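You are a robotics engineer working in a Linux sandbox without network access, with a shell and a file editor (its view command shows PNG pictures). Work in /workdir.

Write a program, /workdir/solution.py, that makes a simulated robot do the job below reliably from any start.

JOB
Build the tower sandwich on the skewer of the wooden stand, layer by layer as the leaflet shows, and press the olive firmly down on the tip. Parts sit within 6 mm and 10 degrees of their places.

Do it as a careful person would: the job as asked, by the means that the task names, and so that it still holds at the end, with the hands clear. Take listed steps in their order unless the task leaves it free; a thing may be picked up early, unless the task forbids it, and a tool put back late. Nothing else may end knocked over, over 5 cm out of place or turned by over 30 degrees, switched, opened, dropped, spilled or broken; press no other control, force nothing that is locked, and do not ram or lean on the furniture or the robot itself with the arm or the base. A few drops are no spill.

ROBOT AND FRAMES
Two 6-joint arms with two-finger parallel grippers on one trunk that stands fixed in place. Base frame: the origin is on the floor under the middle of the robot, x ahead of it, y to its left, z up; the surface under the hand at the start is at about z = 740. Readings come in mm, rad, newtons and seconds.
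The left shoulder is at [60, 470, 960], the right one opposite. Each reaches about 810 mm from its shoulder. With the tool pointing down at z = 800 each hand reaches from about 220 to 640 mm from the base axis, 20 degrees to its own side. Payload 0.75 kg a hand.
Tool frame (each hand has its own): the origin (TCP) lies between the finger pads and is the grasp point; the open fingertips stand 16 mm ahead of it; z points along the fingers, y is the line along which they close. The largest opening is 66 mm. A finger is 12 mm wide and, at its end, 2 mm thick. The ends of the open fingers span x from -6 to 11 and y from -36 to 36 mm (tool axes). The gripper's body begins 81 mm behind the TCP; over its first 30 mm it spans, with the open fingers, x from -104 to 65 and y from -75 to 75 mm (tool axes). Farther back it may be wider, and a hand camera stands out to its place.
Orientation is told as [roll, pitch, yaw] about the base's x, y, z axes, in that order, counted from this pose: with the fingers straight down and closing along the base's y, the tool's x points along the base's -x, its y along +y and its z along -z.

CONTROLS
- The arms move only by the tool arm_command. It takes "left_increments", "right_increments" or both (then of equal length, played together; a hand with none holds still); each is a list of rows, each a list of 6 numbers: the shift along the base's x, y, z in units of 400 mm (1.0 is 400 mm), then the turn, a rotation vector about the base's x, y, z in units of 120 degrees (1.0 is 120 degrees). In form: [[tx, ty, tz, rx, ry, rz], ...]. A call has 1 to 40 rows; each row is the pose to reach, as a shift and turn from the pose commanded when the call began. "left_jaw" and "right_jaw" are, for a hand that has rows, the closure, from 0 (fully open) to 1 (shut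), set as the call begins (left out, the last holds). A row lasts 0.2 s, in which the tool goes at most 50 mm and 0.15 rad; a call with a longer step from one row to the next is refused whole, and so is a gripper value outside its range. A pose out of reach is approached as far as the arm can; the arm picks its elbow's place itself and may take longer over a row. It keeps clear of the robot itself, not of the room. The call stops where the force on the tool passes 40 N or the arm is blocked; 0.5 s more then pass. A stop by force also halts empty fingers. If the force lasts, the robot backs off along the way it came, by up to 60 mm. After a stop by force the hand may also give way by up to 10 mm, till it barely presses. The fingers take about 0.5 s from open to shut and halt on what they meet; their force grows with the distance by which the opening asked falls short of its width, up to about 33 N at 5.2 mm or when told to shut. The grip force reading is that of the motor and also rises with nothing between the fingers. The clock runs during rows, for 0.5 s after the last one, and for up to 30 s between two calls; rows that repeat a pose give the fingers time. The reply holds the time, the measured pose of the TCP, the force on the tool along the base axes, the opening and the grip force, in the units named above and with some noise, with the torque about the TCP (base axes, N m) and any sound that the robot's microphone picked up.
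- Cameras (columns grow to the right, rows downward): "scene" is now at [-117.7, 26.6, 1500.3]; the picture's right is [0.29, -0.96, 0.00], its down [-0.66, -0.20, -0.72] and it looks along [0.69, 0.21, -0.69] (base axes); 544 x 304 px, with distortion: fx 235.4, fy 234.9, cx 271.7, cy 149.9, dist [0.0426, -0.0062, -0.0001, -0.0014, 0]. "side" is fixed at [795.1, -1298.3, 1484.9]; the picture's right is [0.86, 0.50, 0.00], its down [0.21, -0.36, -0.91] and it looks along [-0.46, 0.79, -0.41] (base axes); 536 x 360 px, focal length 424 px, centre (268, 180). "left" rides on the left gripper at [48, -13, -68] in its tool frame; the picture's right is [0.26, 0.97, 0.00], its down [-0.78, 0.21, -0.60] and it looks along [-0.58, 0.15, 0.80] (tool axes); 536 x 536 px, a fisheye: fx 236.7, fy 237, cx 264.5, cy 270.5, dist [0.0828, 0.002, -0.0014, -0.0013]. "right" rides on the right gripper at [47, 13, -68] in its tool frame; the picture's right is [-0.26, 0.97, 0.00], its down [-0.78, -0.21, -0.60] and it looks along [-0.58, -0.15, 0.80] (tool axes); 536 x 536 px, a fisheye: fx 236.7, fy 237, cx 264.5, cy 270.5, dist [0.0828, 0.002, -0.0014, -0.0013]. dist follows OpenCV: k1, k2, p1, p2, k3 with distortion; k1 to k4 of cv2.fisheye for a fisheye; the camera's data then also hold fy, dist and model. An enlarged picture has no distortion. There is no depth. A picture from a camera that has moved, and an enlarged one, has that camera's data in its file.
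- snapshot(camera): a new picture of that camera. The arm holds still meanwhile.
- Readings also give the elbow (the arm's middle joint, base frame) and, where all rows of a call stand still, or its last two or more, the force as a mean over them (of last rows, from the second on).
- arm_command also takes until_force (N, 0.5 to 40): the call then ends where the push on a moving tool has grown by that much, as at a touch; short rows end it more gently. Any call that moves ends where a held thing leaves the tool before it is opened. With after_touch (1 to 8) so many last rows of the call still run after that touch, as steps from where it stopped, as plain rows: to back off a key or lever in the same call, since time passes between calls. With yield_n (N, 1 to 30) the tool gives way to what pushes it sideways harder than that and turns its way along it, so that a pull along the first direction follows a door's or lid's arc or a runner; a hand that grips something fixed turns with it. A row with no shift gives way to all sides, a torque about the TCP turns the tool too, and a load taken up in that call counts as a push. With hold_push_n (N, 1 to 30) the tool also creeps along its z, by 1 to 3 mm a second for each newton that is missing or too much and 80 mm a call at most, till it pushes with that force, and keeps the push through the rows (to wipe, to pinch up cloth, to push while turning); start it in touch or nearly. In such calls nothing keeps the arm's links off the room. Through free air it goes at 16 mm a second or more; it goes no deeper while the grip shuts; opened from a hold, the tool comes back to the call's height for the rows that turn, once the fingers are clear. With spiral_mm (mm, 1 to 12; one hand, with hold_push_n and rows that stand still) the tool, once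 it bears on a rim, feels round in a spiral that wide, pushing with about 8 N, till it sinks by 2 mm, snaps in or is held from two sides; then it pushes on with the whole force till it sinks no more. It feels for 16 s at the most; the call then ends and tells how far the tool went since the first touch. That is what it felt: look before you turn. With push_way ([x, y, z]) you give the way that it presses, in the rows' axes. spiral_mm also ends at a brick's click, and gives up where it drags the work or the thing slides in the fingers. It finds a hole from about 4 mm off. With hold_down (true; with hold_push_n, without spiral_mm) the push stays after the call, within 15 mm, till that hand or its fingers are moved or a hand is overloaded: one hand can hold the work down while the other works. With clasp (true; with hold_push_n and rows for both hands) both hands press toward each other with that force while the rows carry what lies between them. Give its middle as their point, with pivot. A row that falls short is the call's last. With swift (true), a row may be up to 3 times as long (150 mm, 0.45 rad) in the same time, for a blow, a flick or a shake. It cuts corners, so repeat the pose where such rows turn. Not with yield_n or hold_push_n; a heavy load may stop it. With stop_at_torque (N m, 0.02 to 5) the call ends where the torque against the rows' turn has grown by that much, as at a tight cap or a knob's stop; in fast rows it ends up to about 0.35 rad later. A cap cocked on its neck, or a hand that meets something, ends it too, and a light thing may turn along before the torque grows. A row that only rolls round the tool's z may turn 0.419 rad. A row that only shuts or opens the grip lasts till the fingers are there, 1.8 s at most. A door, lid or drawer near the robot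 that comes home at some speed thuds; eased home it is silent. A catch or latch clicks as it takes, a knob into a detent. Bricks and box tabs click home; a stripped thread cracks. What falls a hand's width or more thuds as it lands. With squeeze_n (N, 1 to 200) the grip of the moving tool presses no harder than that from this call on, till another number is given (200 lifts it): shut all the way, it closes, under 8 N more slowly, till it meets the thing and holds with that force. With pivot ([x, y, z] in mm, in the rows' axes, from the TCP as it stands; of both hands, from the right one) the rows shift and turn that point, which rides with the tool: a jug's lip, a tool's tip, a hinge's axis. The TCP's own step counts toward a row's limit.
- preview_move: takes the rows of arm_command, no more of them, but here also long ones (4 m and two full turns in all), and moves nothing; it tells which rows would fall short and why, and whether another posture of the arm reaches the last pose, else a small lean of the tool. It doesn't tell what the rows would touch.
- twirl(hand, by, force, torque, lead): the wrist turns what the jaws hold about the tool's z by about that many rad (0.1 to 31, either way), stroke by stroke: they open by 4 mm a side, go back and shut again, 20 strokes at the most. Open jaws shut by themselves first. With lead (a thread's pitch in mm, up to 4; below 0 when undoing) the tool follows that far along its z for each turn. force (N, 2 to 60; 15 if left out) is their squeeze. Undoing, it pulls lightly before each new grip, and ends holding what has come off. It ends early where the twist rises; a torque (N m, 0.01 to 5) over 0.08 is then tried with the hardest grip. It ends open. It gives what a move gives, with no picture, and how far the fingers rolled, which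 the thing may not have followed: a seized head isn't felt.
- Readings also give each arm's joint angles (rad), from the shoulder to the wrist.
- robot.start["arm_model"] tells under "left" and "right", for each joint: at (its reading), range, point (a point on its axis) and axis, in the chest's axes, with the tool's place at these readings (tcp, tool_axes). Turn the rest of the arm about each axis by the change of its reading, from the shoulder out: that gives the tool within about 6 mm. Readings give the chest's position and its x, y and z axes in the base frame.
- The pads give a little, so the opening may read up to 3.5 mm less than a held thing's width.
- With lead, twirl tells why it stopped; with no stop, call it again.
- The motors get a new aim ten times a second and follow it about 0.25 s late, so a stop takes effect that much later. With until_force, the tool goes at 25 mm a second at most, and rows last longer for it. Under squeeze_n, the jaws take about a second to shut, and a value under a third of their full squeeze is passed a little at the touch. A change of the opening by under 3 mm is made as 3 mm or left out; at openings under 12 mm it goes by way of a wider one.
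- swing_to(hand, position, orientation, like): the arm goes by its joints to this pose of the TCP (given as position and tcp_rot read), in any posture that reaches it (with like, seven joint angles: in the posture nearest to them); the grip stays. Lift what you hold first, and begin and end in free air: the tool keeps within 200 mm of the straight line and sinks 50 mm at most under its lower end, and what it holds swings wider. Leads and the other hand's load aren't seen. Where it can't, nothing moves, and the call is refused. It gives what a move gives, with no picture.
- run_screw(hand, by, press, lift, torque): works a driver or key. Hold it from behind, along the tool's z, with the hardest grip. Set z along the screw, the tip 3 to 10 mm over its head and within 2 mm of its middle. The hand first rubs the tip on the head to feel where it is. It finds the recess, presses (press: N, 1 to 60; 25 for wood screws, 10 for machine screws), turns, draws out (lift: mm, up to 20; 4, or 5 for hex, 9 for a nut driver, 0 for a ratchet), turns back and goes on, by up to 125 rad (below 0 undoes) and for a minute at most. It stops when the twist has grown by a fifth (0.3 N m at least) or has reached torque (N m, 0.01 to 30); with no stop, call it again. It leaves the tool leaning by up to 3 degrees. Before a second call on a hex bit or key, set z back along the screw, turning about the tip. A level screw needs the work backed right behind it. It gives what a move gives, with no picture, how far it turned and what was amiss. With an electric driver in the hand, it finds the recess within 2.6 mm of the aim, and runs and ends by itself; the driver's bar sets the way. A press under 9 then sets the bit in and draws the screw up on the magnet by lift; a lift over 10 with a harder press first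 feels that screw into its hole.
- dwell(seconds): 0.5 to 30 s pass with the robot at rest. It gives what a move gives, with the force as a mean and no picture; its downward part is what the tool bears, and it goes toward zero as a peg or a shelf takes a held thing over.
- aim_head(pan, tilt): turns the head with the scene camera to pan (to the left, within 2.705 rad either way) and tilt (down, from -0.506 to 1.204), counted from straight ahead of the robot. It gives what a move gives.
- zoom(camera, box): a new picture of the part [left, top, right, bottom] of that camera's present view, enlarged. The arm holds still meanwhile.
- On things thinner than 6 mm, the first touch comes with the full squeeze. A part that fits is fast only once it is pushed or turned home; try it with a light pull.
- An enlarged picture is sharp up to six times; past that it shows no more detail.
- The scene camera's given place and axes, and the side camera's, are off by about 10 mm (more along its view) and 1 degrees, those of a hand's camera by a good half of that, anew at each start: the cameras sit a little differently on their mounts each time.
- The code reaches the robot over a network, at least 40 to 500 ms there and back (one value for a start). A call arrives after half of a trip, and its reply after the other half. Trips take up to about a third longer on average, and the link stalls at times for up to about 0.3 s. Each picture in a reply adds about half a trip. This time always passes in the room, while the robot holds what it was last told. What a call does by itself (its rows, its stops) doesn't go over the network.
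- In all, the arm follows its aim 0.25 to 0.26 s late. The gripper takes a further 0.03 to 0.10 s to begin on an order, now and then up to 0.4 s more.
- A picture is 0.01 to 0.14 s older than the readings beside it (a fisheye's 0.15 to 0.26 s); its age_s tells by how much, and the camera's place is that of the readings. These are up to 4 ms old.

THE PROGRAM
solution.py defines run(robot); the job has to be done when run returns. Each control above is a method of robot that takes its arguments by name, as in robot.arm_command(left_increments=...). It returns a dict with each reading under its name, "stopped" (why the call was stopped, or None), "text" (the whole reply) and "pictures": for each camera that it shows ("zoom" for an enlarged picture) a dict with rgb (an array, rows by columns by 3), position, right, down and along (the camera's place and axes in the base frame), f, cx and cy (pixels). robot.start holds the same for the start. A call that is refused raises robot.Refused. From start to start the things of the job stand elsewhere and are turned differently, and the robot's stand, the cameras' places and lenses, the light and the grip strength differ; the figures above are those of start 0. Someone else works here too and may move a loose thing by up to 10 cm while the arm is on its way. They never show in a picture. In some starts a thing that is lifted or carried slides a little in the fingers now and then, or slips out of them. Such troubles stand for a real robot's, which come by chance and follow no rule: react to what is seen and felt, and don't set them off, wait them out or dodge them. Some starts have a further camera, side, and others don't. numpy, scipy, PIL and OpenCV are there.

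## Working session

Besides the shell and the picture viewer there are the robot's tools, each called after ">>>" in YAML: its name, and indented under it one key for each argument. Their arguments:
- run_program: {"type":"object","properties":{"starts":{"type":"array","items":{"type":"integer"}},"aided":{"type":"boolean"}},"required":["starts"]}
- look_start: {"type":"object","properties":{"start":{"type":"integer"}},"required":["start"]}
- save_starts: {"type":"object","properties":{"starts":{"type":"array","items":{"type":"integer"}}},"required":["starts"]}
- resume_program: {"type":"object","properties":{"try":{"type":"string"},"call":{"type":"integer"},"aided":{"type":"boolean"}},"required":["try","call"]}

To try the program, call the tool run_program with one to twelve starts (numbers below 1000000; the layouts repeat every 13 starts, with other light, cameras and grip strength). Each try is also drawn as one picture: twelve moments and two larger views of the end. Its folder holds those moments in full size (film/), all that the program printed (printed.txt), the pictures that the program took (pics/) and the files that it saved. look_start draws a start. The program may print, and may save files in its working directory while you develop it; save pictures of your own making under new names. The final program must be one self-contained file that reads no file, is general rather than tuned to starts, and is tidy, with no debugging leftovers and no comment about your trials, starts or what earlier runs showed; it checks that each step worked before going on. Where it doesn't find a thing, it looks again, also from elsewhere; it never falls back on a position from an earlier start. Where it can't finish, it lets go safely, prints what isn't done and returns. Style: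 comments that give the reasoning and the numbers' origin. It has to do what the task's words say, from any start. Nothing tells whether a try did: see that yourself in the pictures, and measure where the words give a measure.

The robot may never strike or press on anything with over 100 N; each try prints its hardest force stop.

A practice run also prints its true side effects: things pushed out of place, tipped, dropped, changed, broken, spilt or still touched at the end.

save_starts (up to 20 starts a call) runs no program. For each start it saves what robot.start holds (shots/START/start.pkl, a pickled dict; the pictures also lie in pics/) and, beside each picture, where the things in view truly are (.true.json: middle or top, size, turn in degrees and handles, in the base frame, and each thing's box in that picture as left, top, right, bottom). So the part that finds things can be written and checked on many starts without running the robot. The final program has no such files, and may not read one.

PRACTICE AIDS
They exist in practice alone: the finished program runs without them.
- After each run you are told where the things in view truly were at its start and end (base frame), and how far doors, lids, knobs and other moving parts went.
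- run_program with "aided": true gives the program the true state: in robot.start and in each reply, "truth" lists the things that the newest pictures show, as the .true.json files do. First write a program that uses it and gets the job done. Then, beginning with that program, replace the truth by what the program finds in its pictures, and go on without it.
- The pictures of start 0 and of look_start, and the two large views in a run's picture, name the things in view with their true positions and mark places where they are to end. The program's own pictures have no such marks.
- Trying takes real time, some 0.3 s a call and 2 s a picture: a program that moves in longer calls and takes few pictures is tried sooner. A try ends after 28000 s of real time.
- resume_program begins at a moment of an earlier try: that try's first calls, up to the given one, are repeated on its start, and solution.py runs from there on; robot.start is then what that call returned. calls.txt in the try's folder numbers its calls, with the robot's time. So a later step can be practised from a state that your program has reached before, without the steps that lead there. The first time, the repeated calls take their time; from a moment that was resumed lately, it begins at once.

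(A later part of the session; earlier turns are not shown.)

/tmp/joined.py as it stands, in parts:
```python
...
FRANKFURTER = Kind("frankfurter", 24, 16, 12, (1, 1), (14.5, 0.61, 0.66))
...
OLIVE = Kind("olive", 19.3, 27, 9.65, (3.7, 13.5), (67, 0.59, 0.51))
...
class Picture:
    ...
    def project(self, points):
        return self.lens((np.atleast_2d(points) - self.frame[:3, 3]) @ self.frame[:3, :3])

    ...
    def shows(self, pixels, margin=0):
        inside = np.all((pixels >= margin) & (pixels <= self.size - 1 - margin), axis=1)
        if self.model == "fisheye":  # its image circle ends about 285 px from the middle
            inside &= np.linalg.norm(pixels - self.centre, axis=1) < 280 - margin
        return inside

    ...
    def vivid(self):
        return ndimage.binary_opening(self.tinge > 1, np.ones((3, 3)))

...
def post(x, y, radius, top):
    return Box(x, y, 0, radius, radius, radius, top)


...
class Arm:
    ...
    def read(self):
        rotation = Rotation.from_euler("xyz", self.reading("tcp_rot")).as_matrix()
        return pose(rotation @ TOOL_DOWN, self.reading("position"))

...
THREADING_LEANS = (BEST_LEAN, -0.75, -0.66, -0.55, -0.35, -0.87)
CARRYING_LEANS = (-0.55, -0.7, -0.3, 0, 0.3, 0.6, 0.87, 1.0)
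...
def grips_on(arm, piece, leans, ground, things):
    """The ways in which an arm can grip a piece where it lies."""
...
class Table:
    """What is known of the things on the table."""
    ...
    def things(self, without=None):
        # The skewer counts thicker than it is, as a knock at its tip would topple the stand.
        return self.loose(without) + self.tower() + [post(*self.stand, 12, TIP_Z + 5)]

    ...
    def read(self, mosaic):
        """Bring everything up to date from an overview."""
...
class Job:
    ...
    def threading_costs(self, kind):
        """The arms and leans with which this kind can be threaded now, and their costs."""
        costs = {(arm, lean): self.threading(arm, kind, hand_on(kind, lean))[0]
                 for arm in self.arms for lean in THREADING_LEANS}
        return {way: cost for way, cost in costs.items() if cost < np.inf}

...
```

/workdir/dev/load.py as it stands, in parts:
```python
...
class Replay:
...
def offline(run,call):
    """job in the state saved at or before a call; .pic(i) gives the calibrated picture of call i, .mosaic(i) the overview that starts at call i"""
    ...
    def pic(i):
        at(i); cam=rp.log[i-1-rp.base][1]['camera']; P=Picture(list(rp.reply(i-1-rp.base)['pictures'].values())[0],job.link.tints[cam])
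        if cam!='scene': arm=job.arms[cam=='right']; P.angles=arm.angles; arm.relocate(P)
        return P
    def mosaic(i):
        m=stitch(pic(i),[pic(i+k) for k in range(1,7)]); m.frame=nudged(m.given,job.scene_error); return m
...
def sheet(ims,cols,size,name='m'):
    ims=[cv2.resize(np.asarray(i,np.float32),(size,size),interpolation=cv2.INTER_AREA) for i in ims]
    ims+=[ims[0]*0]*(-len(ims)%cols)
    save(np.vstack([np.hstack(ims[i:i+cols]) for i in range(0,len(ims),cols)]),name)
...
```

```bash
cd /workdir && cat dev/parts/p9_job.py
```

```text
# ---------------------------------------------------------------- the job

SQUEEZE = 5  # N; soft food keeps a dent from about 7 N on
ATTEMPTS = 10  # for each layer
# At this lean the fingers' lower edge, which slants by 23 degrees, lies level. PAD is the point on
# it, 12 mm from the tip, with which the olive is pressed: shut, the fingers are 14 mm wide there.
PRESSING_LEAN, PAD = -1.17, np.array([-6.9, 0, 4.6])


class Job:
    def __init__(self, robot):
        self.link = Link(robot)
        self.arms = [Arm(self.link, "left"), Arm(self.link, "right")]
        self.scene_error = np.zeros(6)
        self.table = Table()
        self.sought = Counter()  # the pieces that the hand cameras have last sought in vain
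        self.pressed = False
        self.draw = np.random.default_rng(0).uniform

    # Looking

    def parking(self, arm):
        """Before its own shoulder and high up, a hand hides nothing of the table."""
        return pose(leaning(0, 0.3), (300, arm.sign * 520, 1120))

    def park(self, arm):
        if np.linalg.norm(gap(arm.tool, self.parking(arm))[:3]) > 40:
            arm.travel(self.parking(arm), self.table.boxes(), rest=0)

    def clear_view(self):
        """Lift the hands over the height of skewer and leaflet, wherever those are, and park."""
        for arm in self.arms:
            arm.glide(shifted(arm.tool, UP * max(1090 - arm.tool[2, 3], 0)), rest=0)
        for arm in self.arms:
            arm.travel(self.parking(arm), [Box(500, 100, 0, 400, 700, 0, TIP_Z + 20)], rest=0)
        eye = np.array(self.link.robot.start["pictures"]["scene"]["position"])
        ahead = np.array([470, np.mean(WORK_Y), BOARD_Z]) - eye
        self.link.command("aim_head", pan=0.0, tilt=float(np.arctan2(-ahead[2], ahead[0])))
        self.link.command("dwell", seconds=0.5)

    def overview(self):
        """The table, stitched from six enlarged parts of the scene camera's view."""
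        wide = self.link.picture("scene")
        tiles = []
        xs, ys = np.array([WORK_X[0], 480, WORK_X[1]]), np.linspace(*WORK_Y, 4)
        for i in range(2):
            for j in range(3):
                corners = wide.project([(x, y, BOARD_Z) for x in xs[i:i + 2] for y in ys[j:j + 2]])
                low = np.maximum(corners.min(axis=0) - 3, 0)
                high = np.minimum(corners.max(axis=0) + 3, wide.size)
                tiles.append(self.link.picture("scene", np.r_[low, high]))
        mosaic = stitch(wide, tiles)
        mosaic.frame = nudged(mosaic.given, self.scene_error)
        stamp(mosaic)  # DEV
        return mosaic

    def survey(self):
        for arm in self.arms:
            self.park(arm)
        snap(self)  # DEV
        self.table.read(self.overview())

    def search(self):
        """Seek the missing pieces with the hand cameras: round the stand, then all over the table."""
        table = self.table
        everywhere = np.mgrid[260:800:90, -450:700:90, BOARD_Z:BOARD_Z + 1].reshape(3, -1).T
        for marks, count in ((ring(120, count=10)[0] + [*table.stand, BOARD_Z], 3), (everywhere, 6)):
            for arm in self.arms:
                for tool in viewpoints(arm, marks, table.boxes(), count, self.draw):
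                    if table.missing():
                        arm.travel(tool, table.boxes(), margin=40)
                        table.add_pieces(arm.look(), 110)
                self.park(arm)
        self.sought = table.missing()

    def prepare(self):
        """Find the things, and calibrate arms and cameras on the pieces' holes."""
        self.clear_view()
        mosaic, table = self.overview(), Table()
        table.read(mosaic)
        self.table = table
        marked = [p for p in table.pieces if p.blob.hole is not None and p.tilt < 0.7]
        if len(marked) < 6:
            raise Trouble("too few of the pieces are to be seen")
        views = []
        for arm in self.arms:
            views.append([])
            for tool in viewpoints(arm, np.array([top_of(p) for p in marked]), table.boxes(), 12, self.draw):
                arm.travel(tool, table.boxes(), margin=50)
                views[-1].append(arm.look())
            self.park(arm)
        self.scene_error, agreeing = calibrate(self.arms, views, mosaic, marked)
        if min(agreeing) < 30:  # there are 17 unknowns to an arm
            raise Trouble("the cameras don't agree on where the pieces are")
        mosaic.frame = nudged(mosaic.given, self.scene_error)
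        self.table = table = Table()
        table.read(mosaic)
        note("agreeing", *agreeing, np.array(table.board), np.array(table.leaflet[:1]))  # DEV
        for a in self.arms: note(a.errors * np.r_[[1000] * 10, [1] * 4, [1000] * 3])  # DEV

    # Planning

    def release_level(self, kind, hand):
        """Height of a piece's middle when it is let go: just over the layer below, which the
        fingertips are not to touch either."""
        fingertips = place(hand, FINGERTIP)[:, 2].min()
        return UNDERSIDES[self.table.built] + max(kind.height / 2 + 1, 3 - fingertips)

    def sighting_shift(self, arm, heading):
        """With the piece so far aside, the hand camera sees the tip past it and the fingers."""
        return turn(2, heading) @ np.array([60, 45 * arm.sign, 0])

    def threading(self, arm, kind, hand):
        """Cost and heading of the best way down the skewer, for a hand placed so on a piece."""
        table = self.table
        headings = np.radians(np.arange(-180, 180, 2.0))
        if is_square(kind):  # the leaflet shows the squares' sides in line
            askew = (headings - table.grain + np.pi / 4) % (np.pi / 2) - np.pi / 4
            headings, handicaps = headings[np.abs(askew) < 0.5], (askew[np.abs(askew) < 0.5] / 0.03) ** 2
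        else:
            headings, handicaps = headings[::2], 0
        levels = np.linspace(TIP_Z + 22 + kind.height / 2, self.release_level(kind, hand), 10)
        paths = pose(turn(2, headings[:, None] + 0 * levels), np.c_[[table.stand] * 10, levels]) @ hand
        aside = pose(paths[:, 0, :3, :3], paths[:, 0, :3, 3] + self.sighting_shift(arm, headings))
        paths = np.concatenate([aside[:, None], paths, paths[:, -1:] @ pose(position=-45 * UP)], axis=1)
        costs = handicaps + path_costs(arm, paths, [table.board] + table.tower(),
                                       table.loose() + [post(*table.stand, 2.5, TIP_Z)], opening_for(kind))
        return costs.min(), headings[np.argmin(costs)]

    def threading_costs(self, kind):
        """The arms and leans with which this kind can be threaded now, and their costs."""
        costs = {(arm, lean): self.threading(arm, kind, hand_on(kind, lean))[0]
                 for arm in self.arms for lean in THREADING_LEANS}
        return {way: cost for way, cost in costs.items() if cost < np.inf}

    def staging(self, arm, kind, hand, things):
        """Cost and pose of the best free spot on the board on which this hand can set a piece
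        down level, and from which it can then be threaded."""
        board = self.table.board
        ways = self.threading_costs(kind)
        ways = [min((way for way in ways if way[0] is taker), key=lambda way: ways[way] + 4 * abs(
            way[1] - BEST_LEAN)) for taker in {way[0] for way in ways}]
        spots = np.stack(np.meshgrid(np.arange(-board.half_x, board.half_x, 25) + board.x,
                                     np.arange(-300, 500, 25), [BOARD_Z + kind.height / 2]), -1).reshape(-1, 3)
        room = np.minimum(sideways(things, spots).min(axis=1), -sideways([board], spots)[:, 0] + 10)
        room -= 0.7 * kind.width
        headings = np.arange(36) * np.pi / 18
        # A square can be taken again by any of its sides, a round piece anyhow.
        alike = 9 if is_square(kind) else 1
        best = (np.inf, None)
        near = np.linalg.norm(spots[:, :2] - [400, self.table.stand[1]], axis=1)
        for index in [i for i in np.argsort(near - 6 * np.minimum(room, 25)) if room[i] > 6][:60]:
            frames = pose(turn(2, headings), spots[index])
            costs = reach_costs(arm, kind, frames @ hand, [board], things)
            if costs.min() < best[0]:
                taking = np.min([reach_costs(taker, kind, frames @ hand_on(kind, lean), [board], things)
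                                 for taker, lean in ways] + [np.full(36, 100)], axis=0)
                costs += np.tile(taking.reshape(-1, alike).min(axis=0), 36 // alike)
                costs += max(25 - room[index], 0) / 10
                if costs.min() < best[0]:
                    best = (costs.min(), frames[np.argmin(costs)])
            if best[0] < 0.5:
                break
        return best

    def choose(self, kind):
        """The piece to take next, the grip, and whether it must be set down on its way."""
        table = self.table
        pieces = [piece for piece in table.pieces if piece.kind is kind]
        ways = self.threading_costs(kind)
        direct = [(grip.cost + cost, piece, grip) for piece in pieces for (arm, lean), cost in ways.items()
                  for grip in grips_on(arm, piece, [lean], [table.board], table.things(piece))]
        cost, piece, grip = min(direct, key=lambda entry: entry[0], default=(np.inf, None, None))
        best = (cost, piece, grip, False)
        # Setting it down and taking it again is worth a skew of 0.2 rad or a gap of only 2 mm.
        detour = 6
        if cost > detour:
            carrying = [(grip, piece) for piece in pieces for arm in self.arms for grip in
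                        grips_on(arm, piece, CARRYING_LEANS, [table.board], table.things(piece))]
            tried = set()
            for grip, piece in sorted(carrying, key=lambda entry: entry[0].cost):
                if (grip.arm, grip.lean) not in tried and grip.cost + detour < best[0]:
                    tried.add((grip.arm, grip.lean))
                    cost = grip.cost + detour + self.staging(
                        grip.arm, kind, hand_on(kind, grip.lean), table.things(piece))[0]
                    best = min(best, (cost, piece, grip, True), key=lambda entry: entry[0])
        if best[0] > 100:
            raise Trouble(f"no {kind.name} lies where it can be gripped")
        note("LAYER", table.built + 1, str(best[1]), "tilt %.2f" % best[1].tilt, best[2].arm.side, "lean", best[2].lean, "cost %.1f" % best[0], "heading %.0f" % np.degrees(heading_of(best[2].frame)), "RELAY" * best[3])  # DEV
        return best[1:]

    # Picking up and setting down

    def locate(self, arm, piece):
        """A piece's pose from the hand camera. The overview's slanting look helps with the tilt."""
        picture = arm.look(piece.middle, piece.kind.width * 0.7 + 14)
        outlines = [outline_of(picture, piece, 12)]
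        frame, misfit = explain(piece.kind, outlines, self.table.board)
        note("  locate", frame[:3, 3] - piece.middle, frame[:3, 2], "%.2f" % misfit)  # DEV
        if piece.blob and np.linalg.norm(frame[:3, 3] - piece.middle) < 5:
            outlines.append(Outline(piece.blob, piece.middle))
            outlines[1].noise *= 2
            frame, misfit = explain(piece.kind, outlines, self.table.board)
            note("    both", frame[:3, 3] - piece.middle, frame[:3, 2], "%.2f" % misfit)  # DEV
        if misfit > 1.8:
            raise Trouble(f"the {piece.kind.name} doesn't lie as it seemed to")
        return frame

    def take(self, piece, grip):
        """Grip a piece and lift it."""
        arm, kind, table = grip.arm, piece.kind, self.table
        hand = hand_on(kind, grip.lean)
        for _ in range(3):
            arm.travel(raised(grip.frame @ hand, HOVER), table.boxes(), opening=opening_for(kind))
            table.pieces.remove(piece)  # if it isn't found here, it has to be sought anew
            piece = Piece(kind, self.locate(arm, piece), piece.blob)
            grips = grips_on(arm, piece, [grip.lean], [table.board], table.things())
            table.pieces.append(piece)
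            if not grips:
                raise Trouble(f"the {kind.name} can't be gripped as planned")
            grip = min(grips, key=lambda other: other.cost + 20 * np.linalg.norm(
                gap(arm.tool, other.frame @ hand)[3:]))
            step = gap(arm.tool, raised(grip.frame @ hand, HOVER))
            if np.linalg.norm(step[:2]) < 10 and np.linalg.norm(step[3:]) < 0.25:
                break
        arm.glide(raised(grip.frame @ hand, piece.surface[:, 2].max() - piece.middle[2] + 10), rest=1)
        try:
            arm.settle(grip.frame @ hand, level=1.5, stride=6)
            note("  at grip", gap(grip.frame @ hand, arm.tool) * [1, 1, 1, 57.3, 57.3, 57.3])  # DEV
            arm.follow([], rest=5, opening=0, squeeze_n=SQUEEZE)
            frame = np.linalg.inv(arm.tool) @ grip.frame
            frame[1, 3] = 0  # the jaws have centred it, and turned it square to themselves
            frame[:3, :3] = from_rotvec(np.cross(frame[:3, 1], [0, 1, 0])) @ frame[:3, :3]
            arm.held = Piece(kind, frame)
            self.check_grip(arm)
        except Trouble:
            self.leave(arm, kind)
            raise
        table.pieces.remove(piece)
        arm.glide(raised(arm.tool, HOVER), rest=0)
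        self.check_grip(arm)

    def check_grip(self, arm):
        """Soft food gives by an eighth in the grip, and the pads by a little more."""
        kind, width = arm.held.kind, arm.reading("width")
        if not 0.75 * kind.width - 2 < width < kind.width + 4:
            raise Trouble(f"the {kind.name} isn't in the fingers as it should be")

    def measure_held(self, arm, swing=True):
        """Find the held piece's hole, as it may have slid; returns by how much it has."""
        self.check_grip(arm)
        held, tool = arm.held, arm.tool
        picture = arm.look((tool @ held.frame)[:3, 3], 20)
        picture.frame = np.linalg.inv(tool) @ picture.frame
        squash = min((arm.reading("width") + 1) / held.kind.width, 1)
        if held.kind is OLIVE:
            found, clarity = sight_outline(picture, held, squash, 8)
        else:
            found, clarity = sight_hole(picture, held, squash, 11)
        swung, sure = sight_swing(picture, found, squash) if swing and held.kind is not OLIVE else (found, 0)
        note("  held", (np.linalg.inv(held.frame) @ found.frame)[:2, 3], "%.2f" % clarity, "swing %.1f %.2f" % (np.degrees(to_rotvec((np.linalg.inv(held.frame) @ swung.frame)[:3, :3])[1]), sure), "width", arm.reading("width"), arm.reading("gripper_force"))  # DEV
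        if clarity < 0.45:
            raise Trouble(f"the {held.kind.name} sits awry in the fingers")
        arm.held = swung if sure > 0.55 else found
        return np.linalg.norm(found.middle - held.middle)

    def leave(self, arm, kind):
        """Open the fingers round a piece that lies on the table, and lift them off it."""
        arm.held = None
        arm.follow([], rest=2, opening=opening_for(kind))
        arm.glide(raised(arm.tool, HOVER), rest=0)

    def set_down(self, arm):
        """Lay the held piece level on a free spot of the board."""
        kind, table = arm.held.kind, self.table
        hand = np.linalg.inv(arm.held.frame)
        # A little higher, if the fingertips would touch the board first.
        hand = shifted(hand, UP * max(0.5, 2.5 - kind.height / 2 - place(hand, FINGERTIP)[:, 2].min()))
        frame = self.staging(arm, kind, hand, table.things())[1]
        if frame is None:
            raise Trouble(f"there is no room to set the {kind.name} down")
        note("  set down at", frame[:3, 3], "%.0f" % np.degrees(heading_of(frame)))  # DEV
        arm.travel(raised(frame @ hand, HOVER), table.boxes(), rest=1)
        try:
            arm.glide(raised(frame @ hand, 10), rest=1)
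            arm.settle(frame @ hand, level=3, stride=4)
        finally:  # if it has slid, it meets the board sooner
            table.pieces.append(Piece(kind, frame))
            self.leave(arm, kind)

    # Threading

    def aim(self, arm):
        """Bring the held piece's hole over the tip. Returns the tool's pose as a function of the
        height of the piece's middle."""
        kind, table = arm.held.kind, self.table
        cost, heading = self.threading(arm, kind, np.linalg.inv(arm.held.frame))
        if cost == np.inf:
            raise Trouble(f"the {kind.name} sits awry in the fingers")
        skewer, over = table.stand, TIP_Z + kind.height / 2

        def tool_at(level):
            return upright(*skewer, level, heading) @ np.linalg.inv(arm.held.frame)

        arm.travel(shifted(tool_at(over + 22), self.sighting_shift(arm, heading)), table.boxes())
        skewer, clarity = sight_tip(arm.look(np.r_[skewer, TIP_Z - 8], 25), skewer, 7)
        note("  tip", skewer - table.stand, "%.2f" % clarity, "heading %.0f cost %.1f" % (np.degrees(heading), cost))  # DEV
        if clarity < 0.35:
            raise Trouble("the skewer's tip isn't where it should be")
        arm.glide(tool_at(over + 20), rest=1)
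        for _ in range(3):
            slid = self.measure_held(arm)
            arm.settle(tool_at(over + 6), height=4, stride=6)
            if slid < 1.5:
                return tool_at
        raise Trouble(f"the {kind.name} keeps sliding in the fingers")

    def thread(self, arm):
        """Take the held piece down the skewer and leave it on the layer below."""
        kind = arm.held.kind
        tool_at = self.aim(arm)
        end = self.release_level(kind, np.linalg.inv(arm.held.frame))
        level = TIP_Z - 10 + kind.height / 2
        try:
            arm.glide(tool_at(level), stride=4)
            note("  through", gap(tool_at(level), arm.tool)[:3])  # DEV
            # Had it met the tip beside the hole, it would have been pushed aside in the fingers.
            if self.measure_held(arm, swing=False) > 3:
                raise Trouble(f"the {kind.name} has missed the tip")
        except Trouble:
            arm.glide(shifted(arm.tool, 45 * UP), stride=6)
            raise
        try:
            for level in np.linspace(level, end + 6, max(int((level - end + 54) / 60), 0) + 1)[1:]:
                arm.glide(tool_at(level), stride=10, rest=1)
            arm.settle(tool_at(end), level=2.5, height=2.5, stride=3, rest=2)
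            note("  down", gap(tool_at(end), arm.tool)[:3], arm.reading("force"), arm.reading("width"))  # DEV
        finally:  # wherever the way down ends, the piece slides on by itself
            arm.held = None
            arm.follow([], rest=2, opening=opening_for(kind))
            arm.glide(arm.tool @ pose(position=-45 * UP), rest=1)
        arm.look(np.r_[self.table.stand, end], 40)  # DEV

    def press(self):
        """Press on the olive's flat top with the side of the shut fingers till it snaps home."""
        table = self.table
        axes = leaning(np.radians(np.arange(0, 360, 5)), PRESSING_LEAN)
        tools = pose(axes, np.r_[table.stand, UNDERSIDES[-1] + OLIVE.height] - axes @ PAD)
        paths = np.stack([raised(tools, height) for height in (35, 0, -8)], axis=1)
        costs = np.array([path_costs(arm, paths, [table.board] + table.tower()[:-1], table.loose(), 1)
                          for arm in self.arms])
        if costs.min() == np.inf:
            raise Trouble("no hand can reach the top of the olive")
        # Of the ways that cost alike, the one with the most room in the joints.
        costs -= 0.1 * np.array([arm.slack(arm.angles_for(tools)) for arm in self.arms])
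        side, way = np.unravel_index(costs.argmin(), costs.shape)
        arm, tool = self.arms[side], tools[way]
        note("PRESS", arm.side, way * 5, "%.2f" % costs.min())  # DEV
        arm.travel(raised(tool, 35), table.boxes(), opening=0, squeeze_n=SQUEEZE)
        arm.settle(raised(tool, 5), level=1.5, height=2.5, stride=6)
        self.link.sounds = ""
        # The arm gives by 1 mm for 2 N, so each step of 3 mm presses by 6 N more. It snaps at about
        # 12 N, where 17 are read, and sinks by 2 mm; a hand 9 mm lower has slid off.
        for _ in range(16):
            sunk = tool[2, 3] - arm.tool[2, 3]
            if arm.follow(arm.line(arm.tool, raised(tool, -sunk - 3), 15), rest=4):
                break
            note("  press", gap(tool, arm.tool)[:3], arm.reading("mean force"))  # DEV
            if "snap" in self.link.sounds or arm.reading("mean force")[2] > 30 or sunk > 9:
                break
        self.pressed = "snap" in self.link.sounds
        arm.follow(arm.line(arm.tool, raised(arm.tool, 60), 8))
        arm.look(np.r_[table.stand, TIP_Z], 40)  # DEV
        if not self.pressed:
            raise Trouble("the olive hasn't snapped home")

    # The whole job

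    def holders(self):
        """The arms that still hold a piece. Where it has slipped out, the fingers have shut."""
        for arm in self.arms:
            if arm.reading("width") < 5:
                arm.held = None
        return [arm for arm in self.arms if arm.held]

    def advance(self):
        """Look at the table, and do what is then to be done next. Returns whether all is done."""
        table = self.table
        self.survey()
        if self.holders():  # after a mishap, it is laid down and taken afresh
            self.set_down(self.holders()[0])
        elif table.built == len(RECIPE):
            if self.pressed:
                return True
            self.press()
        else:
            kind = RECIPE[table.built]
            if table.missing() - self.sought or all(p.kind is not kind for p in table.pieces):
                self.search()
            piece, grip, relay = self.choose(kind)
            self.take(piece, grip)
            if relay:
                self.set_down(grip.arm)
            else:
                self.measure_held(grip.arm)
                self.thread(grip.arm)
        return False

    def build(self):
        """Work till all is done, or till one layer has used up its attempts."""
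        attempts, prepared = Counter(), False
        while attempts[self.table.built] < ATTEMPTS:
            attempts[self.table.built] += 1
            try:
                if not prepared:
                    self.prepare()
                    prepared = True
                if self.advance():
                    return True
            except (Trouble, ValueError) as trouble:  # the latter where a picture makes no sense
                trace()  # DEV
                print(f"Layer {min(self.table.built + 1, len(RECIPE))}: {trouble}.")
        return False

    def give_up(self):
        """Lay down what is held, and take the hands away."""
        try:
            for arm in self.holders():
                self.set_down(arm)
            for arm in self.arms if self.table.board else []:
                self.park(arm)
        except Trouble as trouble:
            print(f"The hands aren't clear: {trouble}.")


def run(robot):
    job = Job(robot)
    if job.build():
        print("All layers are on the skewer, and the olive has snapped home.")
        return
    job.give_up()
    left = [kind.name for kind in RECIPE[job.table.built:]]
    print("Not done:", ", ".join(left + ["pressing the olive down"]) + ".")
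```

```bash
cd /workdir && cat dev/rec.py dev/load.py dev/build.sh dev/sub.py dev/brief.sh dev/e12.py; nproc; free -g
```

```text
# ---- DEV recorder
import pickle, traceback, time, os
np.set_printoptions(precision=2, suppress=True, linewidth=200)
class Rec:
    def __init__(s, robot):
        s._r = robot; s.start = robot.start; s.Refused = robot.Refused; s.log = []; s.t = Counter(); s.states = []; s.base = 0
    def __getattr__(s, name):
        def f(**kw):
            t = time.time(); r = getattr(s._r, name)(**kw); s.t[name] += time.time() - t
            c = {k: v for k, v in r.items()}
            if c.get("pictures"):
                c["pictures"] = {k: dict(v, rgb=cv2.imencode(".png", v["rgb"])[1]) for k, v in c["pictures"].items()}
            s.log.append((name, kw, c))
            if r.get("stopped"): note("  [%s stopped: %s]" % (name, r["stopped"]))
            for k in r:
                if "out of reach" in k: note("  [short: %s]" % str(r[k])[:150])
            for l in r["text"].split("\n"):
                if "sound" in l or "hear" in l: note("  [%s]" % l)
            return r
        return f
def snap(job):
    t = job.table
    REC.states.append(dict(call=len(REC.log) + REC.base, scene=job.scene_error, arms=[(a.errors, a.lead, a.held and (a.held.kind.name, a.held.frame)) for a in job.arms],
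        stand=t.stand, grain=t.grain, board=tuple(t.board), leaflet=[tuple(b) for b in t.leaflet], layers=t.built, pieces=[(p.kind.name, p.frame) for p in t.pieces], view=t.view and getattr(t.view, "call", None)))
def restore(job, st):
    kinds = {k.name: k for k in RECIPE}; t = job.table
    job.scene_error = st["scene"]
    for a, (e, l, h) in zip(job.arms, st["arms"]): a.errors, a.lead, a.held = e, l, h and Piece(kinds[h[0]], h[1])
    t.stand, t.grain, t.board, t.leaflet = st["stand"], st["grain"], Box(*st["board"]), [Box(*b) for b in st["leaflet"]]
    t.built = st["layers"]; t.pieces = [Piece(kinds[n], f) for n, f in st["pieces"]]
def resumed(robot, run, call):
    d = pickle.load(open("/workdir/runs/%s/state.pkl" % run, "rb")); now = robot.start
    robot.start = d["start"]; robot.base = call; job = Job(robot); job.link.readings = now
    st = [s for s in d["states"] if s["call"] <= call][-1]; restore(job, st)
    if st.get("view"):
        r = pickle.load(open("/workdir/runs/%s/rec.pkl" % st["view"][0], "rb")); i = st["view"][1] - r["base"] - 1
        ps = [Picture(dict(v, rgb=cv2.imdecode(v["rgb"], 1)), job.link.tints["scene"]) for l in r["log"][i:i + 7] for v in l[2]["pictures"].values()]
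        m = job.table.view = stitch(ps[0], ps[1:]); m.frame = nudged(m.given, job.scene_error); m.call = st["view"]
    return job
_run = run
def run(robot):
    global REC
    REC = r = Rec(robot); t = time.time()
    try: _run(r)
    except Exception: traceback.print_exc(file=__import__("sys").stdout)
    finally:
        pickle.dump(dict(start=r.start, log=r.log, base=r.base), open("rec.pkl", "wb")); pickle.dump(dict(start=r.start, states=r.states), open("state.pkl", "wb"))
        print("real %.0f s" % (time.time() - t), {k: round(v) for k, v in r.t.items()}, "cpu %.0f" % time.process_time())
def note(*a):
    with open("log.txt", "a") as f: print("%4d" % (len(REC.log) + REC.base), *a, file=f)
def stamp(m): m.call = (os.path.basename(os.getcwd()), len(REC.log) + REC.base - 6)
def trace(): note(traceback.format_exc().strip().split("\n")[-1], "<", " ".join("%s:%d" % (f.name, f.lineno) for f in traceback.extract_tb(__import__("sys").exc_info()[2])[1:]))
import glob,pickle,sys,json,os,time
_src=''.join(open(f).read() for f in sorted(glob.glob('/workdir/dev/parts/p*.py')))
open('/tmp/joined.py','w').write(_src)
exec(compile(_src,'/tmp/joined.py','exec'))
np.set_printoptions(precision=2,suppress=True,linewidth=220)
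def save(img,name='m'): cv2.imwrite(f'/workdir/dev/out/{name}.png',np.clip(img,0,255).astype(np.uint8)[...,::-1] if img.ndim==3 else np.clip(img,0,255).astype(np.uint8))
def truth(s):
    seen={}
    for f in glob.glob(f'/workdir/shots/{s%13}/pics/*.true.json'):
        for t in json.load(open(f))['things']: seen[(t['name'],tuple(t['centre']))]=t
    return list(seen.values())
class Replay:
    """serves the recorded replies in order"""
    class Refused(Exception): pass
    def __init__(s,run):
        d=pickle.load(open(f'/workdir/runs/{run}/rec.pkl','rb')); s.start=d['start']; s.log=d['log']; s.i=0; s.base=d.get('base',0)
    def reply(s,i):
        r=dict(s.log[i][2])
        if r.get('pictures'): r['pictures']={k:dict(v,rgb=cv2.imdecode(v['rgb'],1)) for k,v in r['pictures'].items()}
        return r
    def __getattr__(s,name):
        def f(**kw):
            if s.i>=len(s.log): raise EOFError
            assert s.log[s.i][0]==name,(s.i,s.log[s.i][0],name)
            s.i+=1; return s.reply(s.i-1)
        return f
_r=open('/workdir/dev/rec.py').read(); exec(_r[_r.index('def restore'):_r.index('def resumed')])
def snap(job): pass
def stamp(m): pass
def trace(): import traceback; traceback.print_exc()
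def offline(run,call):
    """job in the state saved at or before a call; .pic(i) gives the calibrated picture of call i, .mosaic(i) the overview that starts at call i"""
    rp=Replay(run); job=Job(rp); job.rp=rp; st=pickle.load(open(f'/workdir/runs/{run}/state.pkl','rb'))['states']
    restore(job,([s for s in st if s['call']<=call] or st[:1])[-1])
    def at(i):
        j=i-1-rp.base
        while j>=0 and rp.log[j][0] in('zoom','snapshot'): j-=1
        job.link.readings=rp.reply(j) if j>=0 else rp.start
    def pic(i):
        at(i); cam=rp.log[i-1-rp.base][1]['camera']; P=Picture(list(rp.reply(i-1-rp.base)['pictures'].values())[0],job.link.tints[cam])
        if cam!='scene': arm=job.arms[cam=='right']; P.angles=arm.angles; arm.relocate(P)
        return P
    def mosaic(i):
        m=stitch(pic(i),[pic(i+k) for k in range(1,7)]); m.frame=nudged(m.given,job.scene_error); return m
    job.at,job.pic,job.mosaic=at,pic,mosaic
    v=([s for s in st if s['call']<=call] or st[:1])[-1].get('view')
    if v: job.table.view=mosaic(v[1]) if v[0]==run else offline(v[0],0).mosaic(v[1]); job.table.view.frame=nudged(job.table.view.given,job.scene_error)
    at(call)
    return job
def sheet(ims,cols,size,name='m'):
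    ims=[cv2.resize(np.asarray(i,np.float32),(size,size),interpolation=cv2.INTER_AREA) for i in ims]
    ims+=[ims[0]*0]*(-len(ims)%cols)
    save(np.vstack([np.hstack(ims[i:i+cols]) for i in range(0,len(ims),cols)]),name)
def poly(im,px,c): cv2.polylines(im,[(px*16).astype(np.int32)],True,c,1,cv2.LINE_8,4)
def note(*a): print(*a)
NAMES={'large toast square':LARGE_TOAST,'medium toast square':MEDIUM_TOAST,'small toast square':SMALL_TOAST,'chicken patty':PATTY,'cheddar square':CHEDDAR,'tomato round':TOMATO,'omelette square':OMELETTE,'sausage round':SAUSAGE,'cucumber round':CUCUMBER}
def from_truth(s):
    class R: start=pickle.load(open(f'/workdir/shots/{s}/start.pkl','rb')); Refused=Exception
    job=Job(R)
    for t in truth(s):
        if 'stand' in t['name']: job.table.stand=np.array(t['centre'][:2]); job.table.grain=np.radians(t['yaw'])
        elif t['name'] in NAMES: job.table.pieces.append(Piece(NAMES[t['name']],upright(*t['centre'],np.radians(t['yaw']))))
    job.table.board=Box(457,90,0,159,438,0,BOARD_Z)
    return job
#!/bin/bash
# build.sh [experiment.py] : dev build with recorder;  build.sh final : clean build
cd /workdir
if [ "$1" = final ]; then cat dev/parts/p*.py | grep -v '# DEV$' > solution.py
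else cat dev/parts/p*.py $1 dev/rec.py > solution.py; fi
python3 -m py_compile solution.py
import glob
def sub(p,a,b):
    p=(glob.glob('/workdir/dev/parts/'+p+'*.py') or ['/workdir/dev/'+p])[0]; s=open(p).read(); assert s.count(a)==1,(p,a,s.count(a)); open(p,'w').write(s.replace(a,b))
def between(p,a,b,new):
    p=(glob.glob('/workdir/dev/parts/'+p+'*.py') or ['/workdir/dev/'+p])[0]; s=open(p).read(); assert s.count(a)==1,(p,a,s.count(a)); i=s.index(a); j=s.index(b,i) if b else len(s); open(p,'w').write(s[:i]+new+s[j:])
#!/bin/bash
# brief.sh run : the unusual lines of a log
awk '
/LAYER/ {print; next}
/Trouble|Error|stopped|short|heard|found|PRESS|press|agreeing|set down/ {print; next}
/ held / {s=$0; gsub(/[\[\]]/," ",s); split(s,a," "); if (a[3]^2+a[4]^2>6 || a[5]<0.55 || a[7]^2>25) print; next}
/ tip / {s=$0; gsub(/[\[\]]/," ",s); split(s,a," "); if (a[3]^2+a[4]^2>3 || a[5]<0.48) print; next}
/ locate | both / {s=$0; gsub(/[\[\]]/," ",s); split(s,a," "); if (a[3]^2+a[4]^2+a[5]^2>9 || a[9]>1.2) print; next}
/ through | down / {s=$0; gsub(/[\[\]]/," ",s); split(s,a," "); if (a[3]^2+a[4]^2>5 || a[5]^2>20) print; next}
/grown/ {if (($3>0.1 && $3<0.85) || ($3>0.6 && $4>4)) print; next}
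/table/ {if ($0 !~ /\[\]/) print; next}
' /workdir/runs/$1*/log.txt | cut -c1-170 | if [ "$2" = -l ]; then cat; else awk '/LAYER/ && !/RELAY/ {last=$0; next} {if (last) print last; last=""; print}'; fi

def wide_views(arm, marks, boxes, count, draw):
    n=12000
    spots = np.c_[draw(260, 720, n), draw(-430, 600, n), 790+draw(0,1,n)**1.5*280]
    tools = pose(leaning(draw(-np.pi, np.pi, n), np.where(draw(0,1,n)<0.75,draw(-0.9, -0.4, n),draw(-0.4,0.9,n))), spots)
    angles = arm.angles_for(tools)
    usable = arm.slack(angles) > 0.05
    tools, angles = tools[usable], angles[usable]
    in_tool = place(np.linalg.inv(tools), marks) - arm.mount[:3, 3]
    in_view = angle_between(in_tool, arm.mount[:3, 2]) < 0.95
    in_view &= (np.abs(in_tool[..., 1]) < 0.25 * np.linalg.norm(in_tool, axis=-1)) | (in_tool[..., 0] > -0.4 * in_tool[..., 2])
    seen = np.sum(in_view & (np.linalg.norm(in_tool, axis=-1) < 420), axis=1)
    seen[arm.clearance(boxes, angles) < 22] = 0
    seen[arm.clearance(BODY, angles, table=False) < 15] = 0
    good = np.flatnonzero(seen >= 4)
    note(arm.side,len(good))
    features = np.c_[angles[good] * [1.5, 2, 2, 1, 1.5, 0.7], tools[good, 2, 3] / 150]
    chosen = [np.argmax(seen[good])]
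    while len(chosen) < count:
        apart = np.linalg.norm(features[:, None] - features[chosen], axis=2)
        chosen.append(np.argmax(apart.min(axis=1)))
    tour, here = [], arm.angles
    while chosen:
        nearest = min(chosen, key=lambda i: np.abs(angles[good[i]] - here).sum())
        chosen.remove(nearest); tour.append(tools[good[nearest]]); here = angles[good[nearest]]
    return tour
_run0=run
def run(robot):
    job=Job(robot); job.prepare(); job.survey(); T=job.table
    marks=np.array([top_of(p) for p in T.pieces])
    for arm in job.arms:
        for tool in wide_views(arm,marks,T.boxes(),45,job.draw):
            try: arm.travel(tool,T.boxes(),margin=30); arm.look()
            except Trouble: trace()
        job.park(arm)
2
               total        used        free      shared  buff/cache   available
Mem:               3           0           3           0           0           3
Swap:              0           0           0
```

```bash
cd /workdir && cat > dev/t21.py <<'EOF'
exec(open('/workdir/dev/load.py').read())
for run,call,kind in (('017_start130',813,OLIVE),('017_start135',828,FRANKFURTER),('017_start140',642,FRANKFURTER)):
    job=offline(run,call); T=job.table
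    print(run,T.built,T.stand,np.array(T.board),np.array(T.leaflet))
    for p in T.pieces: print('  ',p,'tilt %.2f'%p.tilt,p.axis)
    piece=[p for p in T.pieces if p.kind is kind][0]
    print(' threading',{(a.side,l):round(c,1) for (a,l),c in job.threading_costs(kind).items()})
    for arm in job.arms:
        for lean in sorted(set(THREADING_LEANS+CARRYING_LEANS)):
            g=grips_on(arm,piece,[lean],[T.board],T.things(piece))
            g2=grips_on(arm,piece,[lean],[T.board],[post(0,0,1,1)])
            print('   ',arm.side,lean,len(g),min([x.cost for x in g],default=None),'| free',len(g2),min([x.cost for x in g2],default=None))
EOF
python3 dev/t21.py
```

```text
017_start130 18 [508.69 105.74] [502.62  88.5   -0.   159.   439.     0.   752.  ] [[ 829.09   96.71   -0.13  110.    220.      0.    800.  ]
 [ 829.09   96.71   -0.13   90.    220.      0.    860.  ]
 [ 829.09   96.71   -0.13   70.    220.      0.    920.  ]
 [ 829.09   96.71   -0.13   50.    220.      0.    980.  ]
 [ 829.09   96.71   -0.13   30.    220.      0.   1040.  ]]
   olive at (620, 29, 762) tilt 1.49 [ 1.    0.05 -0.08]
 threading {('left', -0.7): np.float64(0.0), ('left', -0.75): np.float64(0.0), ('left', -0.66): np.float64(0.0), ('left', -0.55): np.float64(0.0), ('left', -0.35): np.float64(0.1), ('left', -0.87): np.float64(0.0)}
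    left -0.87 0 None | free 0 None
    left -0.75 0 None | free 0 None
    left -0.7 0 None | free 0 None
    left -0.66 0 None | free 0 None
    left -0.55 0 None | free 0 None
    left -0.35 0 None | free 0 None
    left -0.3 0 None | free 0 None
    left 0 0 None | free 0 None
    left 0.3 0 None | free 0 None
    left 0.6 0 None | free 0 None
    left 0.87 0 None | free 0 None
    left 1.0 0 None | free 0 None
    right -0.87 0 None | free 0 None
    right -0.75 0 None | free 0 None
    right -0.7 0 None | free 0 None
    right -0.66 0 None | free 0 None
    right -0.55 0 None | free 0 None
    right -0.35 0 None | free 0 None
    right -0.3 0 None | free 0 None
    right 0 0 None | free 0 None
    right 0.3 0 None | free 0 None
    right 0.6 0 None | free 0 None
    right 0.87 0 None | free 0 None
    right 1.0 0 None | free 0 None
017_start135 15 [433.31 126.39] [458.28 139.76  -0.   159.   438.5    0.   752.  ] [[ 795.7   139.23    0.09  110.    220.      0.    800.  ]
 [ 795.7   139.23    0.09   90.    220.      0.    860.  ]
 [ 795.7   139.23    0.09   70.    220.      0.    920.  ]
 [ 795.7   139.23    0.09   50.    220.      0.    980.  ]
 [ 795.7   139.23    0.09   30.    220.      0.   1040.  ]]
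   olive at (612, 107, 762) tilt 1.47 [ 0.98  0.15 -0.1 ]
   small toast at (543, 492, 758) tilt 0.00 [-0.  0.  1.]
   cherry tomato at (300, 168, 763) tilt 0.00 [-0. -0.  1.]
   frankfurter at (283, -2, 753) tilt 1.31 [-0.97  0.01  0.26]
 threading {('left', -0.7): np.float64(0.0), ('left', -0.75): np.float64(0.0), ('left', -0.66): np.float64(0.0), ('left', -0.55): np.float64(0.0), ('left', -0.35): np.float64(0.0), ('left', -0.87): np.float64(0.0), ('right', -0.87): np.float64(0.5)}
    left -0.87 0 None | free 0 None
    left -0.75 0 None | free 0 None
    left -0.7 0 None | free 0 None
    left -0.66 0 None | free 0 None
    left -0.55 0 None | free 0 None
    left -0.35 0 None | free 0 None
    left -0.3 0 None | free 0 None
    left 0 0 None | free 0 None
    left 0.3 0 None | free 0 None
    left 0.6 0 None | free 0 None
    left 0.87 0 None | free 0 None
    left 1.0 0 None | free 0 None
    right -0.87 0 None | free 0 None
    right -0.75 0 None | free 0 None
    right -0.7 0 None | free 0 None
    right -0.66 0 None | free 0 None
    right -0.55 0 None | free 0 None
    right -0.35 0 None | free 0 None
    right -0.3 0 None | free 0 None
    right 0 0 None | free 0 None
    right 0.3 0 None | free 0 None
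    right 0.6 0 None | free 0 None
    right 0.87 0 None | free 0 None
    right 1.0 0 None | free 0 None
017_start140 15 [454.86 193.06] [463.2  191.93   0.01 158.5  438.     0.   752.  ] [[ 797.05  233.5    -0.14  110.    220.      0.    800.  ]
 [ 797.05  233.5    -0.14   90.    220.      0.    860.  ]
 [ 797.05  233.5    -0.14   70.    220.      0.    920.  ]
 [ 797.05  233.5    -0.14   50.    220.      0.    980.  ]
 [ 797.05  233.5    -0.14   30.    220.      0.   1040.  ]]
   olive at (563, 176, 762) tilt 1.39 [ 0.95  0.26 -0.18]
   cherry tomato at (356, 353, 763) tilt 0.00 [-0. -0.  1.]
   small toast at (300, 502, 755) tilt 0.49 [-0.47 -0.06  0.88]
   frankfurter at (289, 63, 753) tilt 1.29 [-0.96 -0.04  0.28]
 threading {('left', -0.7): np.float64(0.0), ('left', -0.75): np.float64(0.0), ('left', -0.66): np.float64(0.0), ('left', -0.55): np.float64(0.0), ('left', -0.35): np.float64(0.0), ('left', -0.87): np.float64(0.0)}
    left -0.87 0 None | free 0 None
    left -0.75 0 None | free 0 None
    left -0.7 0 None | free 0 None
    left -0.66 0 None | free 0 None
    left -0.55 0 None | free 0 None
    left -0.35 0 None | free 0 None
    left -0.3 0 None | free 0 None
    left 0 0 None | free 0 None
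    left 0.3 0 None | free 0 None
    left 0.6 0 None | free 0 None
    left 0.87 0 None | free 0 None
    left 1.0 0 None | free 0 None
    right -0.87 0 None | free 0 None
    right -0.75 0 None | free 0 None
    right -0.7 0 None | free 0 None
    right -0.66 0 None | free 0 None
    right -0.55 0 None | free 0 None
    right -0.35 0 None | free 0 None
    right -0.3 0 None | free 0 None
    right 0 0 None | free 0 None
    right 0.3 0 None | free 0 None
    right 0.6 0 None | free 0 None
    right 0.87 0 None | free 0 None
    right 1.0 0 None | free 0 None
```

```bash
cd /workdir && cat dev/cal1.py dev/cal2.py; ls runs/017_start130 runs/017_start130/film
```

```text
exec(open('/workdir/dev/load.py').read())
out={}
for run in ('018_start130','018_start135','018_start140'):
    job=offline(run,70); T=job.table; s=int(run.split('start')[1]); m=job.mosaic(64); T=Table(); T.read(m)
    pieces=[p for p in T.pieces if p.blob.hole is not None and p.tilt<0.7]
    marks=np.array([top_of(p) for p in pieces]); tr=truth(s); true=[]
    for p in pieces:
        c=[t for t in tr if NAMES.get(t['name']) is p.kind and np.linalg.norm(np.array(t['centre'])-p.middle)<20]
        true.append(np.array(c[0]['centre'])+UP*(p.kind.height/2-1.2) if c and p.tilt<0.05 else np.full(3,np.nan))
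    print(run,np.nanmean(marks-true,0),np.nanstd(marks-true,0))
    views=[]
    for i,(name,kw,r) in enumerate(job.rp.log):
        if name=='snapshot' and kw['camera']!='scene':
            P=job.pic(i+1); arm=job.arms[kw['camera']=='right']
            rows=job.rp.log[i-1][1].get(arm.side+'_increments')
            blobs=[b for b in find_blobs(P,least=110) if b.area<16000 and b.hole is not None and P.shows(b.hole[None],15)[0]]
            pairs=match_holes(P,blobs,pieces,marks,True)
            if len(pairs)>=2: views.append(dict(call=i+1,side=int(kw['camera']=='right'),angles=P.angles,given=P.given,mark=np.array([j for _,j in pairs]),rays=np.array([P.bearings(b.hole)[0] for b,_ in pairs]),rows=rows,read=arm.read))
    out[run]=dict(views=views,marks=marks,true=np.array(true),level=np.array([p.tilt<0.05 for p in pieces]),errors=[a.errors for a in job.arms],scene_given=m.given,scene_rays=m.bearings(np.array([p.blob.hole for p in pieces])),kinds=[p.kind.name for p in pieces])
    print(len(views),sum(len(v['mark']) for v in views))
pickle.dump(out,open('/workdir/dev/cal.pkl','wb'))
exec(open('/workdir/dev/load.py').read())
D=pickle.load(open('/workdir/dev/cal.pkl','rb'))
job=offline('018_start130',70); arms=job.arms
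def rv(v): return Rotation.from_rotvec(v).as_matrix()
def poses(d):
    """free pose per picture + marks (tied to truth up to a planar shift); returns error twists & covariances"""
    V=d['views']; M0=d['marks']; n=len(V); k=len(M0)
    F0=np.array([arms[v['side']].correction(v['angles'],d['errors'][v['side']])@v['given']@Arm.mount_error(d['errors'][v['side']]) for v in V])
    return F0
def features(arm,A,variant):
    """list of (matrix n x 6, sigma) joint-space regressors"""
    n=len(A); lev=arm.chain.levers(A); tool,pts,axes=arm.chain.links(A); cols=[]
    def col(j,f,s): m=np.zeros((n,6)); m[:,j]=f; cols.append((m,s))
    for j,s in enumerate([.02,.02,.02,.05,.05,.05]): col(j,1,s)
    for j,s in zip((1,2,3,4),(.015,.015,.05,.05)): col(j,lev[:,j],s*(3 if 'S' in variant else 1))
    if 'R' in variant:
        g=-tool[:,2,:3]; col(5,g[:,0],.01); col(5,g[:,1],.01)
    if 'B' in variant:
        for j in (3,4): col(j,np.tanh(lev[:,j]/0.01),.01)
        col(5,np.tanh(tool[:,2,1]/0.05),.01)
    if 'G' in variant:
        for j in range(6): col(j,A[:,j]-A[:,j].mean(),.01)
    if 'E' in variant:
        for j in range(6): col(j,np.sin(A[:,j])-np.sin(A[:,j]).mean(),.01); col(j,np.cos(A[:,j])-np.cos(A[:,j]).mean(),.01)
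    if '2' in variant:
        for j in range(6): col(j,np.sin(2*A[:,j]),.004); col(j,np.cos(2*A[:,j]),.004)
    return np.array([c[0] for c in cols]),np.array([c[1] for c in cols])
def fit(d,variant,use=None,verbose=False):
    k=len(d['marks']); data=[]
    for side in (0,1):
        V=[v for v in d['views'] if v['side']==side]; A=np.array([v['angles'] for v in V])
        X,S=features(arms[side],A,variant)
        extra=[1.5,5,5,5,.012,.012,.012]+[3,3,.004,.004]*('F' in variant)+[2,2,2]*('L' in variant)+[.005,.005,.005]*('K' in variant)
        if 'H' in variant:
            prev=np.vstack([A[:1],A[:-1]]); sg=np.sign(A-prev)
            X=np.concatenate([X,np.array([np.eye(6)[j]*sg[:,j:j+1] for j in range(6)])]); S=np.r_[S,[.004]*6]
        data.append(dict(A=A,X=X,S=np.r_[S,extra],G=np.linalg.inv(arms[side].chain.forward(A))@np.array([v['given'] for v in V]),num=np.concatenate([[i]*len(v['mark']) for i,v in enumerate(V)]),mark=np.concatenate([v['mark'] for v in V]),rays=np.vstack([v['rays'] for v in V])))
    spread=np.r_[data[0]['S'],data[1]['S'],SCENE_SPREAD,[20,20,8]*k]; n=len(data[0]['S'])
    def frames(side,e):
        a=data[side]; m=len(a['X']); ch=arms[side].chain; r=list(e[m+7:]); L=ch.lengths.copy(); base=pose(position=UP*e[m])
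        if 'F' in variant: f,r=r[:4],r[4:]; base=pose(position=ch.shoulder)@pose(from_rotvec([f[2],f[3],0]),[f[0],f[1],e[m]])@pose(position=-ch.shoulder)
        if 'L' in variant: l,r=r[:3],r[3:]; ch.lengths=L+l
        T=base@ch.forward(a['A']+np.tensordot(e[:m],a['X'],1)); ch.lengths=L
        return T@a['G']@pose(from_rotvec(e[m+4:m+7]),e[m+1:m+4]),r
    def misses(x):
        x=x*spread; marks=d['marks']+x[2*n+6:].reshape(-1,3); g=[]
        for side in (0,1):
            a=data[side]; F,r=frames(side,x[side*n:side*n+n]); F=F[a['num']]
            loc=np.einsum('ni,nij->nj',marks[a['mark']]-F[:,:3,3],F[:,:3,:3]); rays=a['rays']
            if 'K' in variant:
                th=np.arccos(rays[:,2]); th2=th*(1+r[0]+r[1]*th**2); rays=np.c_[unit(rays[:,:2])*np.sin(th2)[:,None],np.cos(th2)]
            dist=np.linalg.norm(loc,axis=1,keepdims=True)
            g.append((unit(loc)-rays)/np.hypot(0.001,0.2/dist))
        f=nudged(d['scene_given'],x[2*n:2*n+6])
        g.append((unit((marks-f[:3,3])@f[:3,:3])-d['scene_rays'])/0.0005)
        return g+[(marks-d['marks'])[d['level'],2:]/0.4]
    x=np.zeros(len(spread))
    for scale in (100,30,12,6,3,2.5):
        trust=[1/(1+np.sum(m**2,1,keepdims=True)/scale**2)*min(1,4/scale) for m in misses(x)]
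        if use is not None:
            for side in (0,1): trust[side]*=use(data[side]['num'])[:,None]
        x=least_squares(lambda x:np.concatenate([(m*t).ravel() for m,t in zip(misses(x),trust)]+[x]),x,max_nfev=3).x
    ms=misses(x); e=[np.linalg.norm(m,axis=1) for m in ms[:2]]; marks=d['marks']+(x*spread)[2*n+6:].reshape(-1,3)
    print('%-8s'%variant,' '.join('med %.2f p80 %.2f'%(np.median(v),np.percentile(v,80)) for v in e),'marks',np.nanmean(marks-d['true'],0),np.nanstd(marks-d['true'],0))
    if verbose:
        for side in (0,1): v=(x*spread)[side*n:side*n+n]; print('   ',np.round(np.where(data[side]['S']<1,v*1000,v),1))
    return x*spread,ms,data
if __name__=='__main__':
  for run,d in D.items():
    print(run)
    for v in sys.argv[1:]: fit(d,v.strip('-v'),verbose=v.endswith('v'))
runs/017_start130:
calls.txt
film
film.png
log.txt
pics
printed.txt
rec.pkl
solution.py
state.pkl

runs/017_start130/film:
00_0s.png
01_77s.png
02_205s.png
03_338s.png
04_531s.png
05_720s.png
06_903s.png
07_1187s.png
08_1253s.png
09_1258s.png
10_1266s.png
11_1270s.png
```

```bash
cd /workdir && cat > dev/t22.py <<'EOF'
exec(open('/workdir/dev/load.py').read())
ims=[]
for run in ('018_start130','018_start135','018_start140'):
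    job=offline(run,70); m=job.mosaic(64); T=Table(); T.read(m)
    for kind in (OLIVE,FRANKFURTER):
        p=[p for p in T.pieces if p.kind is kind][0]
        print(run,p,p.axis)
        c=m.project(p.middle)[0].astype(int)
        ims.append(m.rgb[c[1]-35:c[1]+35,c[0]-35:c[0]+35])
        best=[]
        for i,(name,kw,r) in enumerate(job.rp.log):
            if name=='snapshot' and kw['camera']!='scene':
                P=job.pic(i+1); px=P.project(p.middle)
                d=np.linalg.norm(P.frame[:3,3]-p.middle)
                if P.shows(px,40)[0] and P.vivid[int(px[0,1]),int(px[0,0])]: best.append((d,i,px[0].astype(int),P))
        best.sort(key=lambda e:e[0])
        for d,i,c,P in best[:4]:
            h=int(240*30/d); ims.append(P.rgb[max(c[1]-h,0):c[1]+h,max(c[0]-h,0):c[0]+h])
        ims+=[ims[0]*0]*(-len(ims)%5)
ims=[cv2.resize(i,(200,200),interpolation=cv2.INTER_CUBIC) for i in ims]
sheet(ims,5,200)
EOF
python3 dev/t22.py | grep -v table
```

```text
  grown? 0.00 2.7 [27.59  0.54  0.64]
018_start130 olive at (620, 29, 762) [ 1.    0.05 -0.09]
018_start130 frankfurter at (455, 314, 760) [ 0. -0.  1.]
  grown? 0.00 3.7 [27.04  0.53  0.6 ]
018_start135 olive at (612, 106, 762) [ 0.98  0.16 -0.11]
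018_start135 frankfurter at (283, -3, 754) [-0.95  0.01  0.3 ]
  grown? 0.00 4.1 [26.38  0.52  0.6 ]
018_start140 olive at (563, 176, 762) [ 0.95  0.25 -0.18]
018_start140 frankfurter at (289, 63, 754) [-0.96 -0.03  0.29]
```

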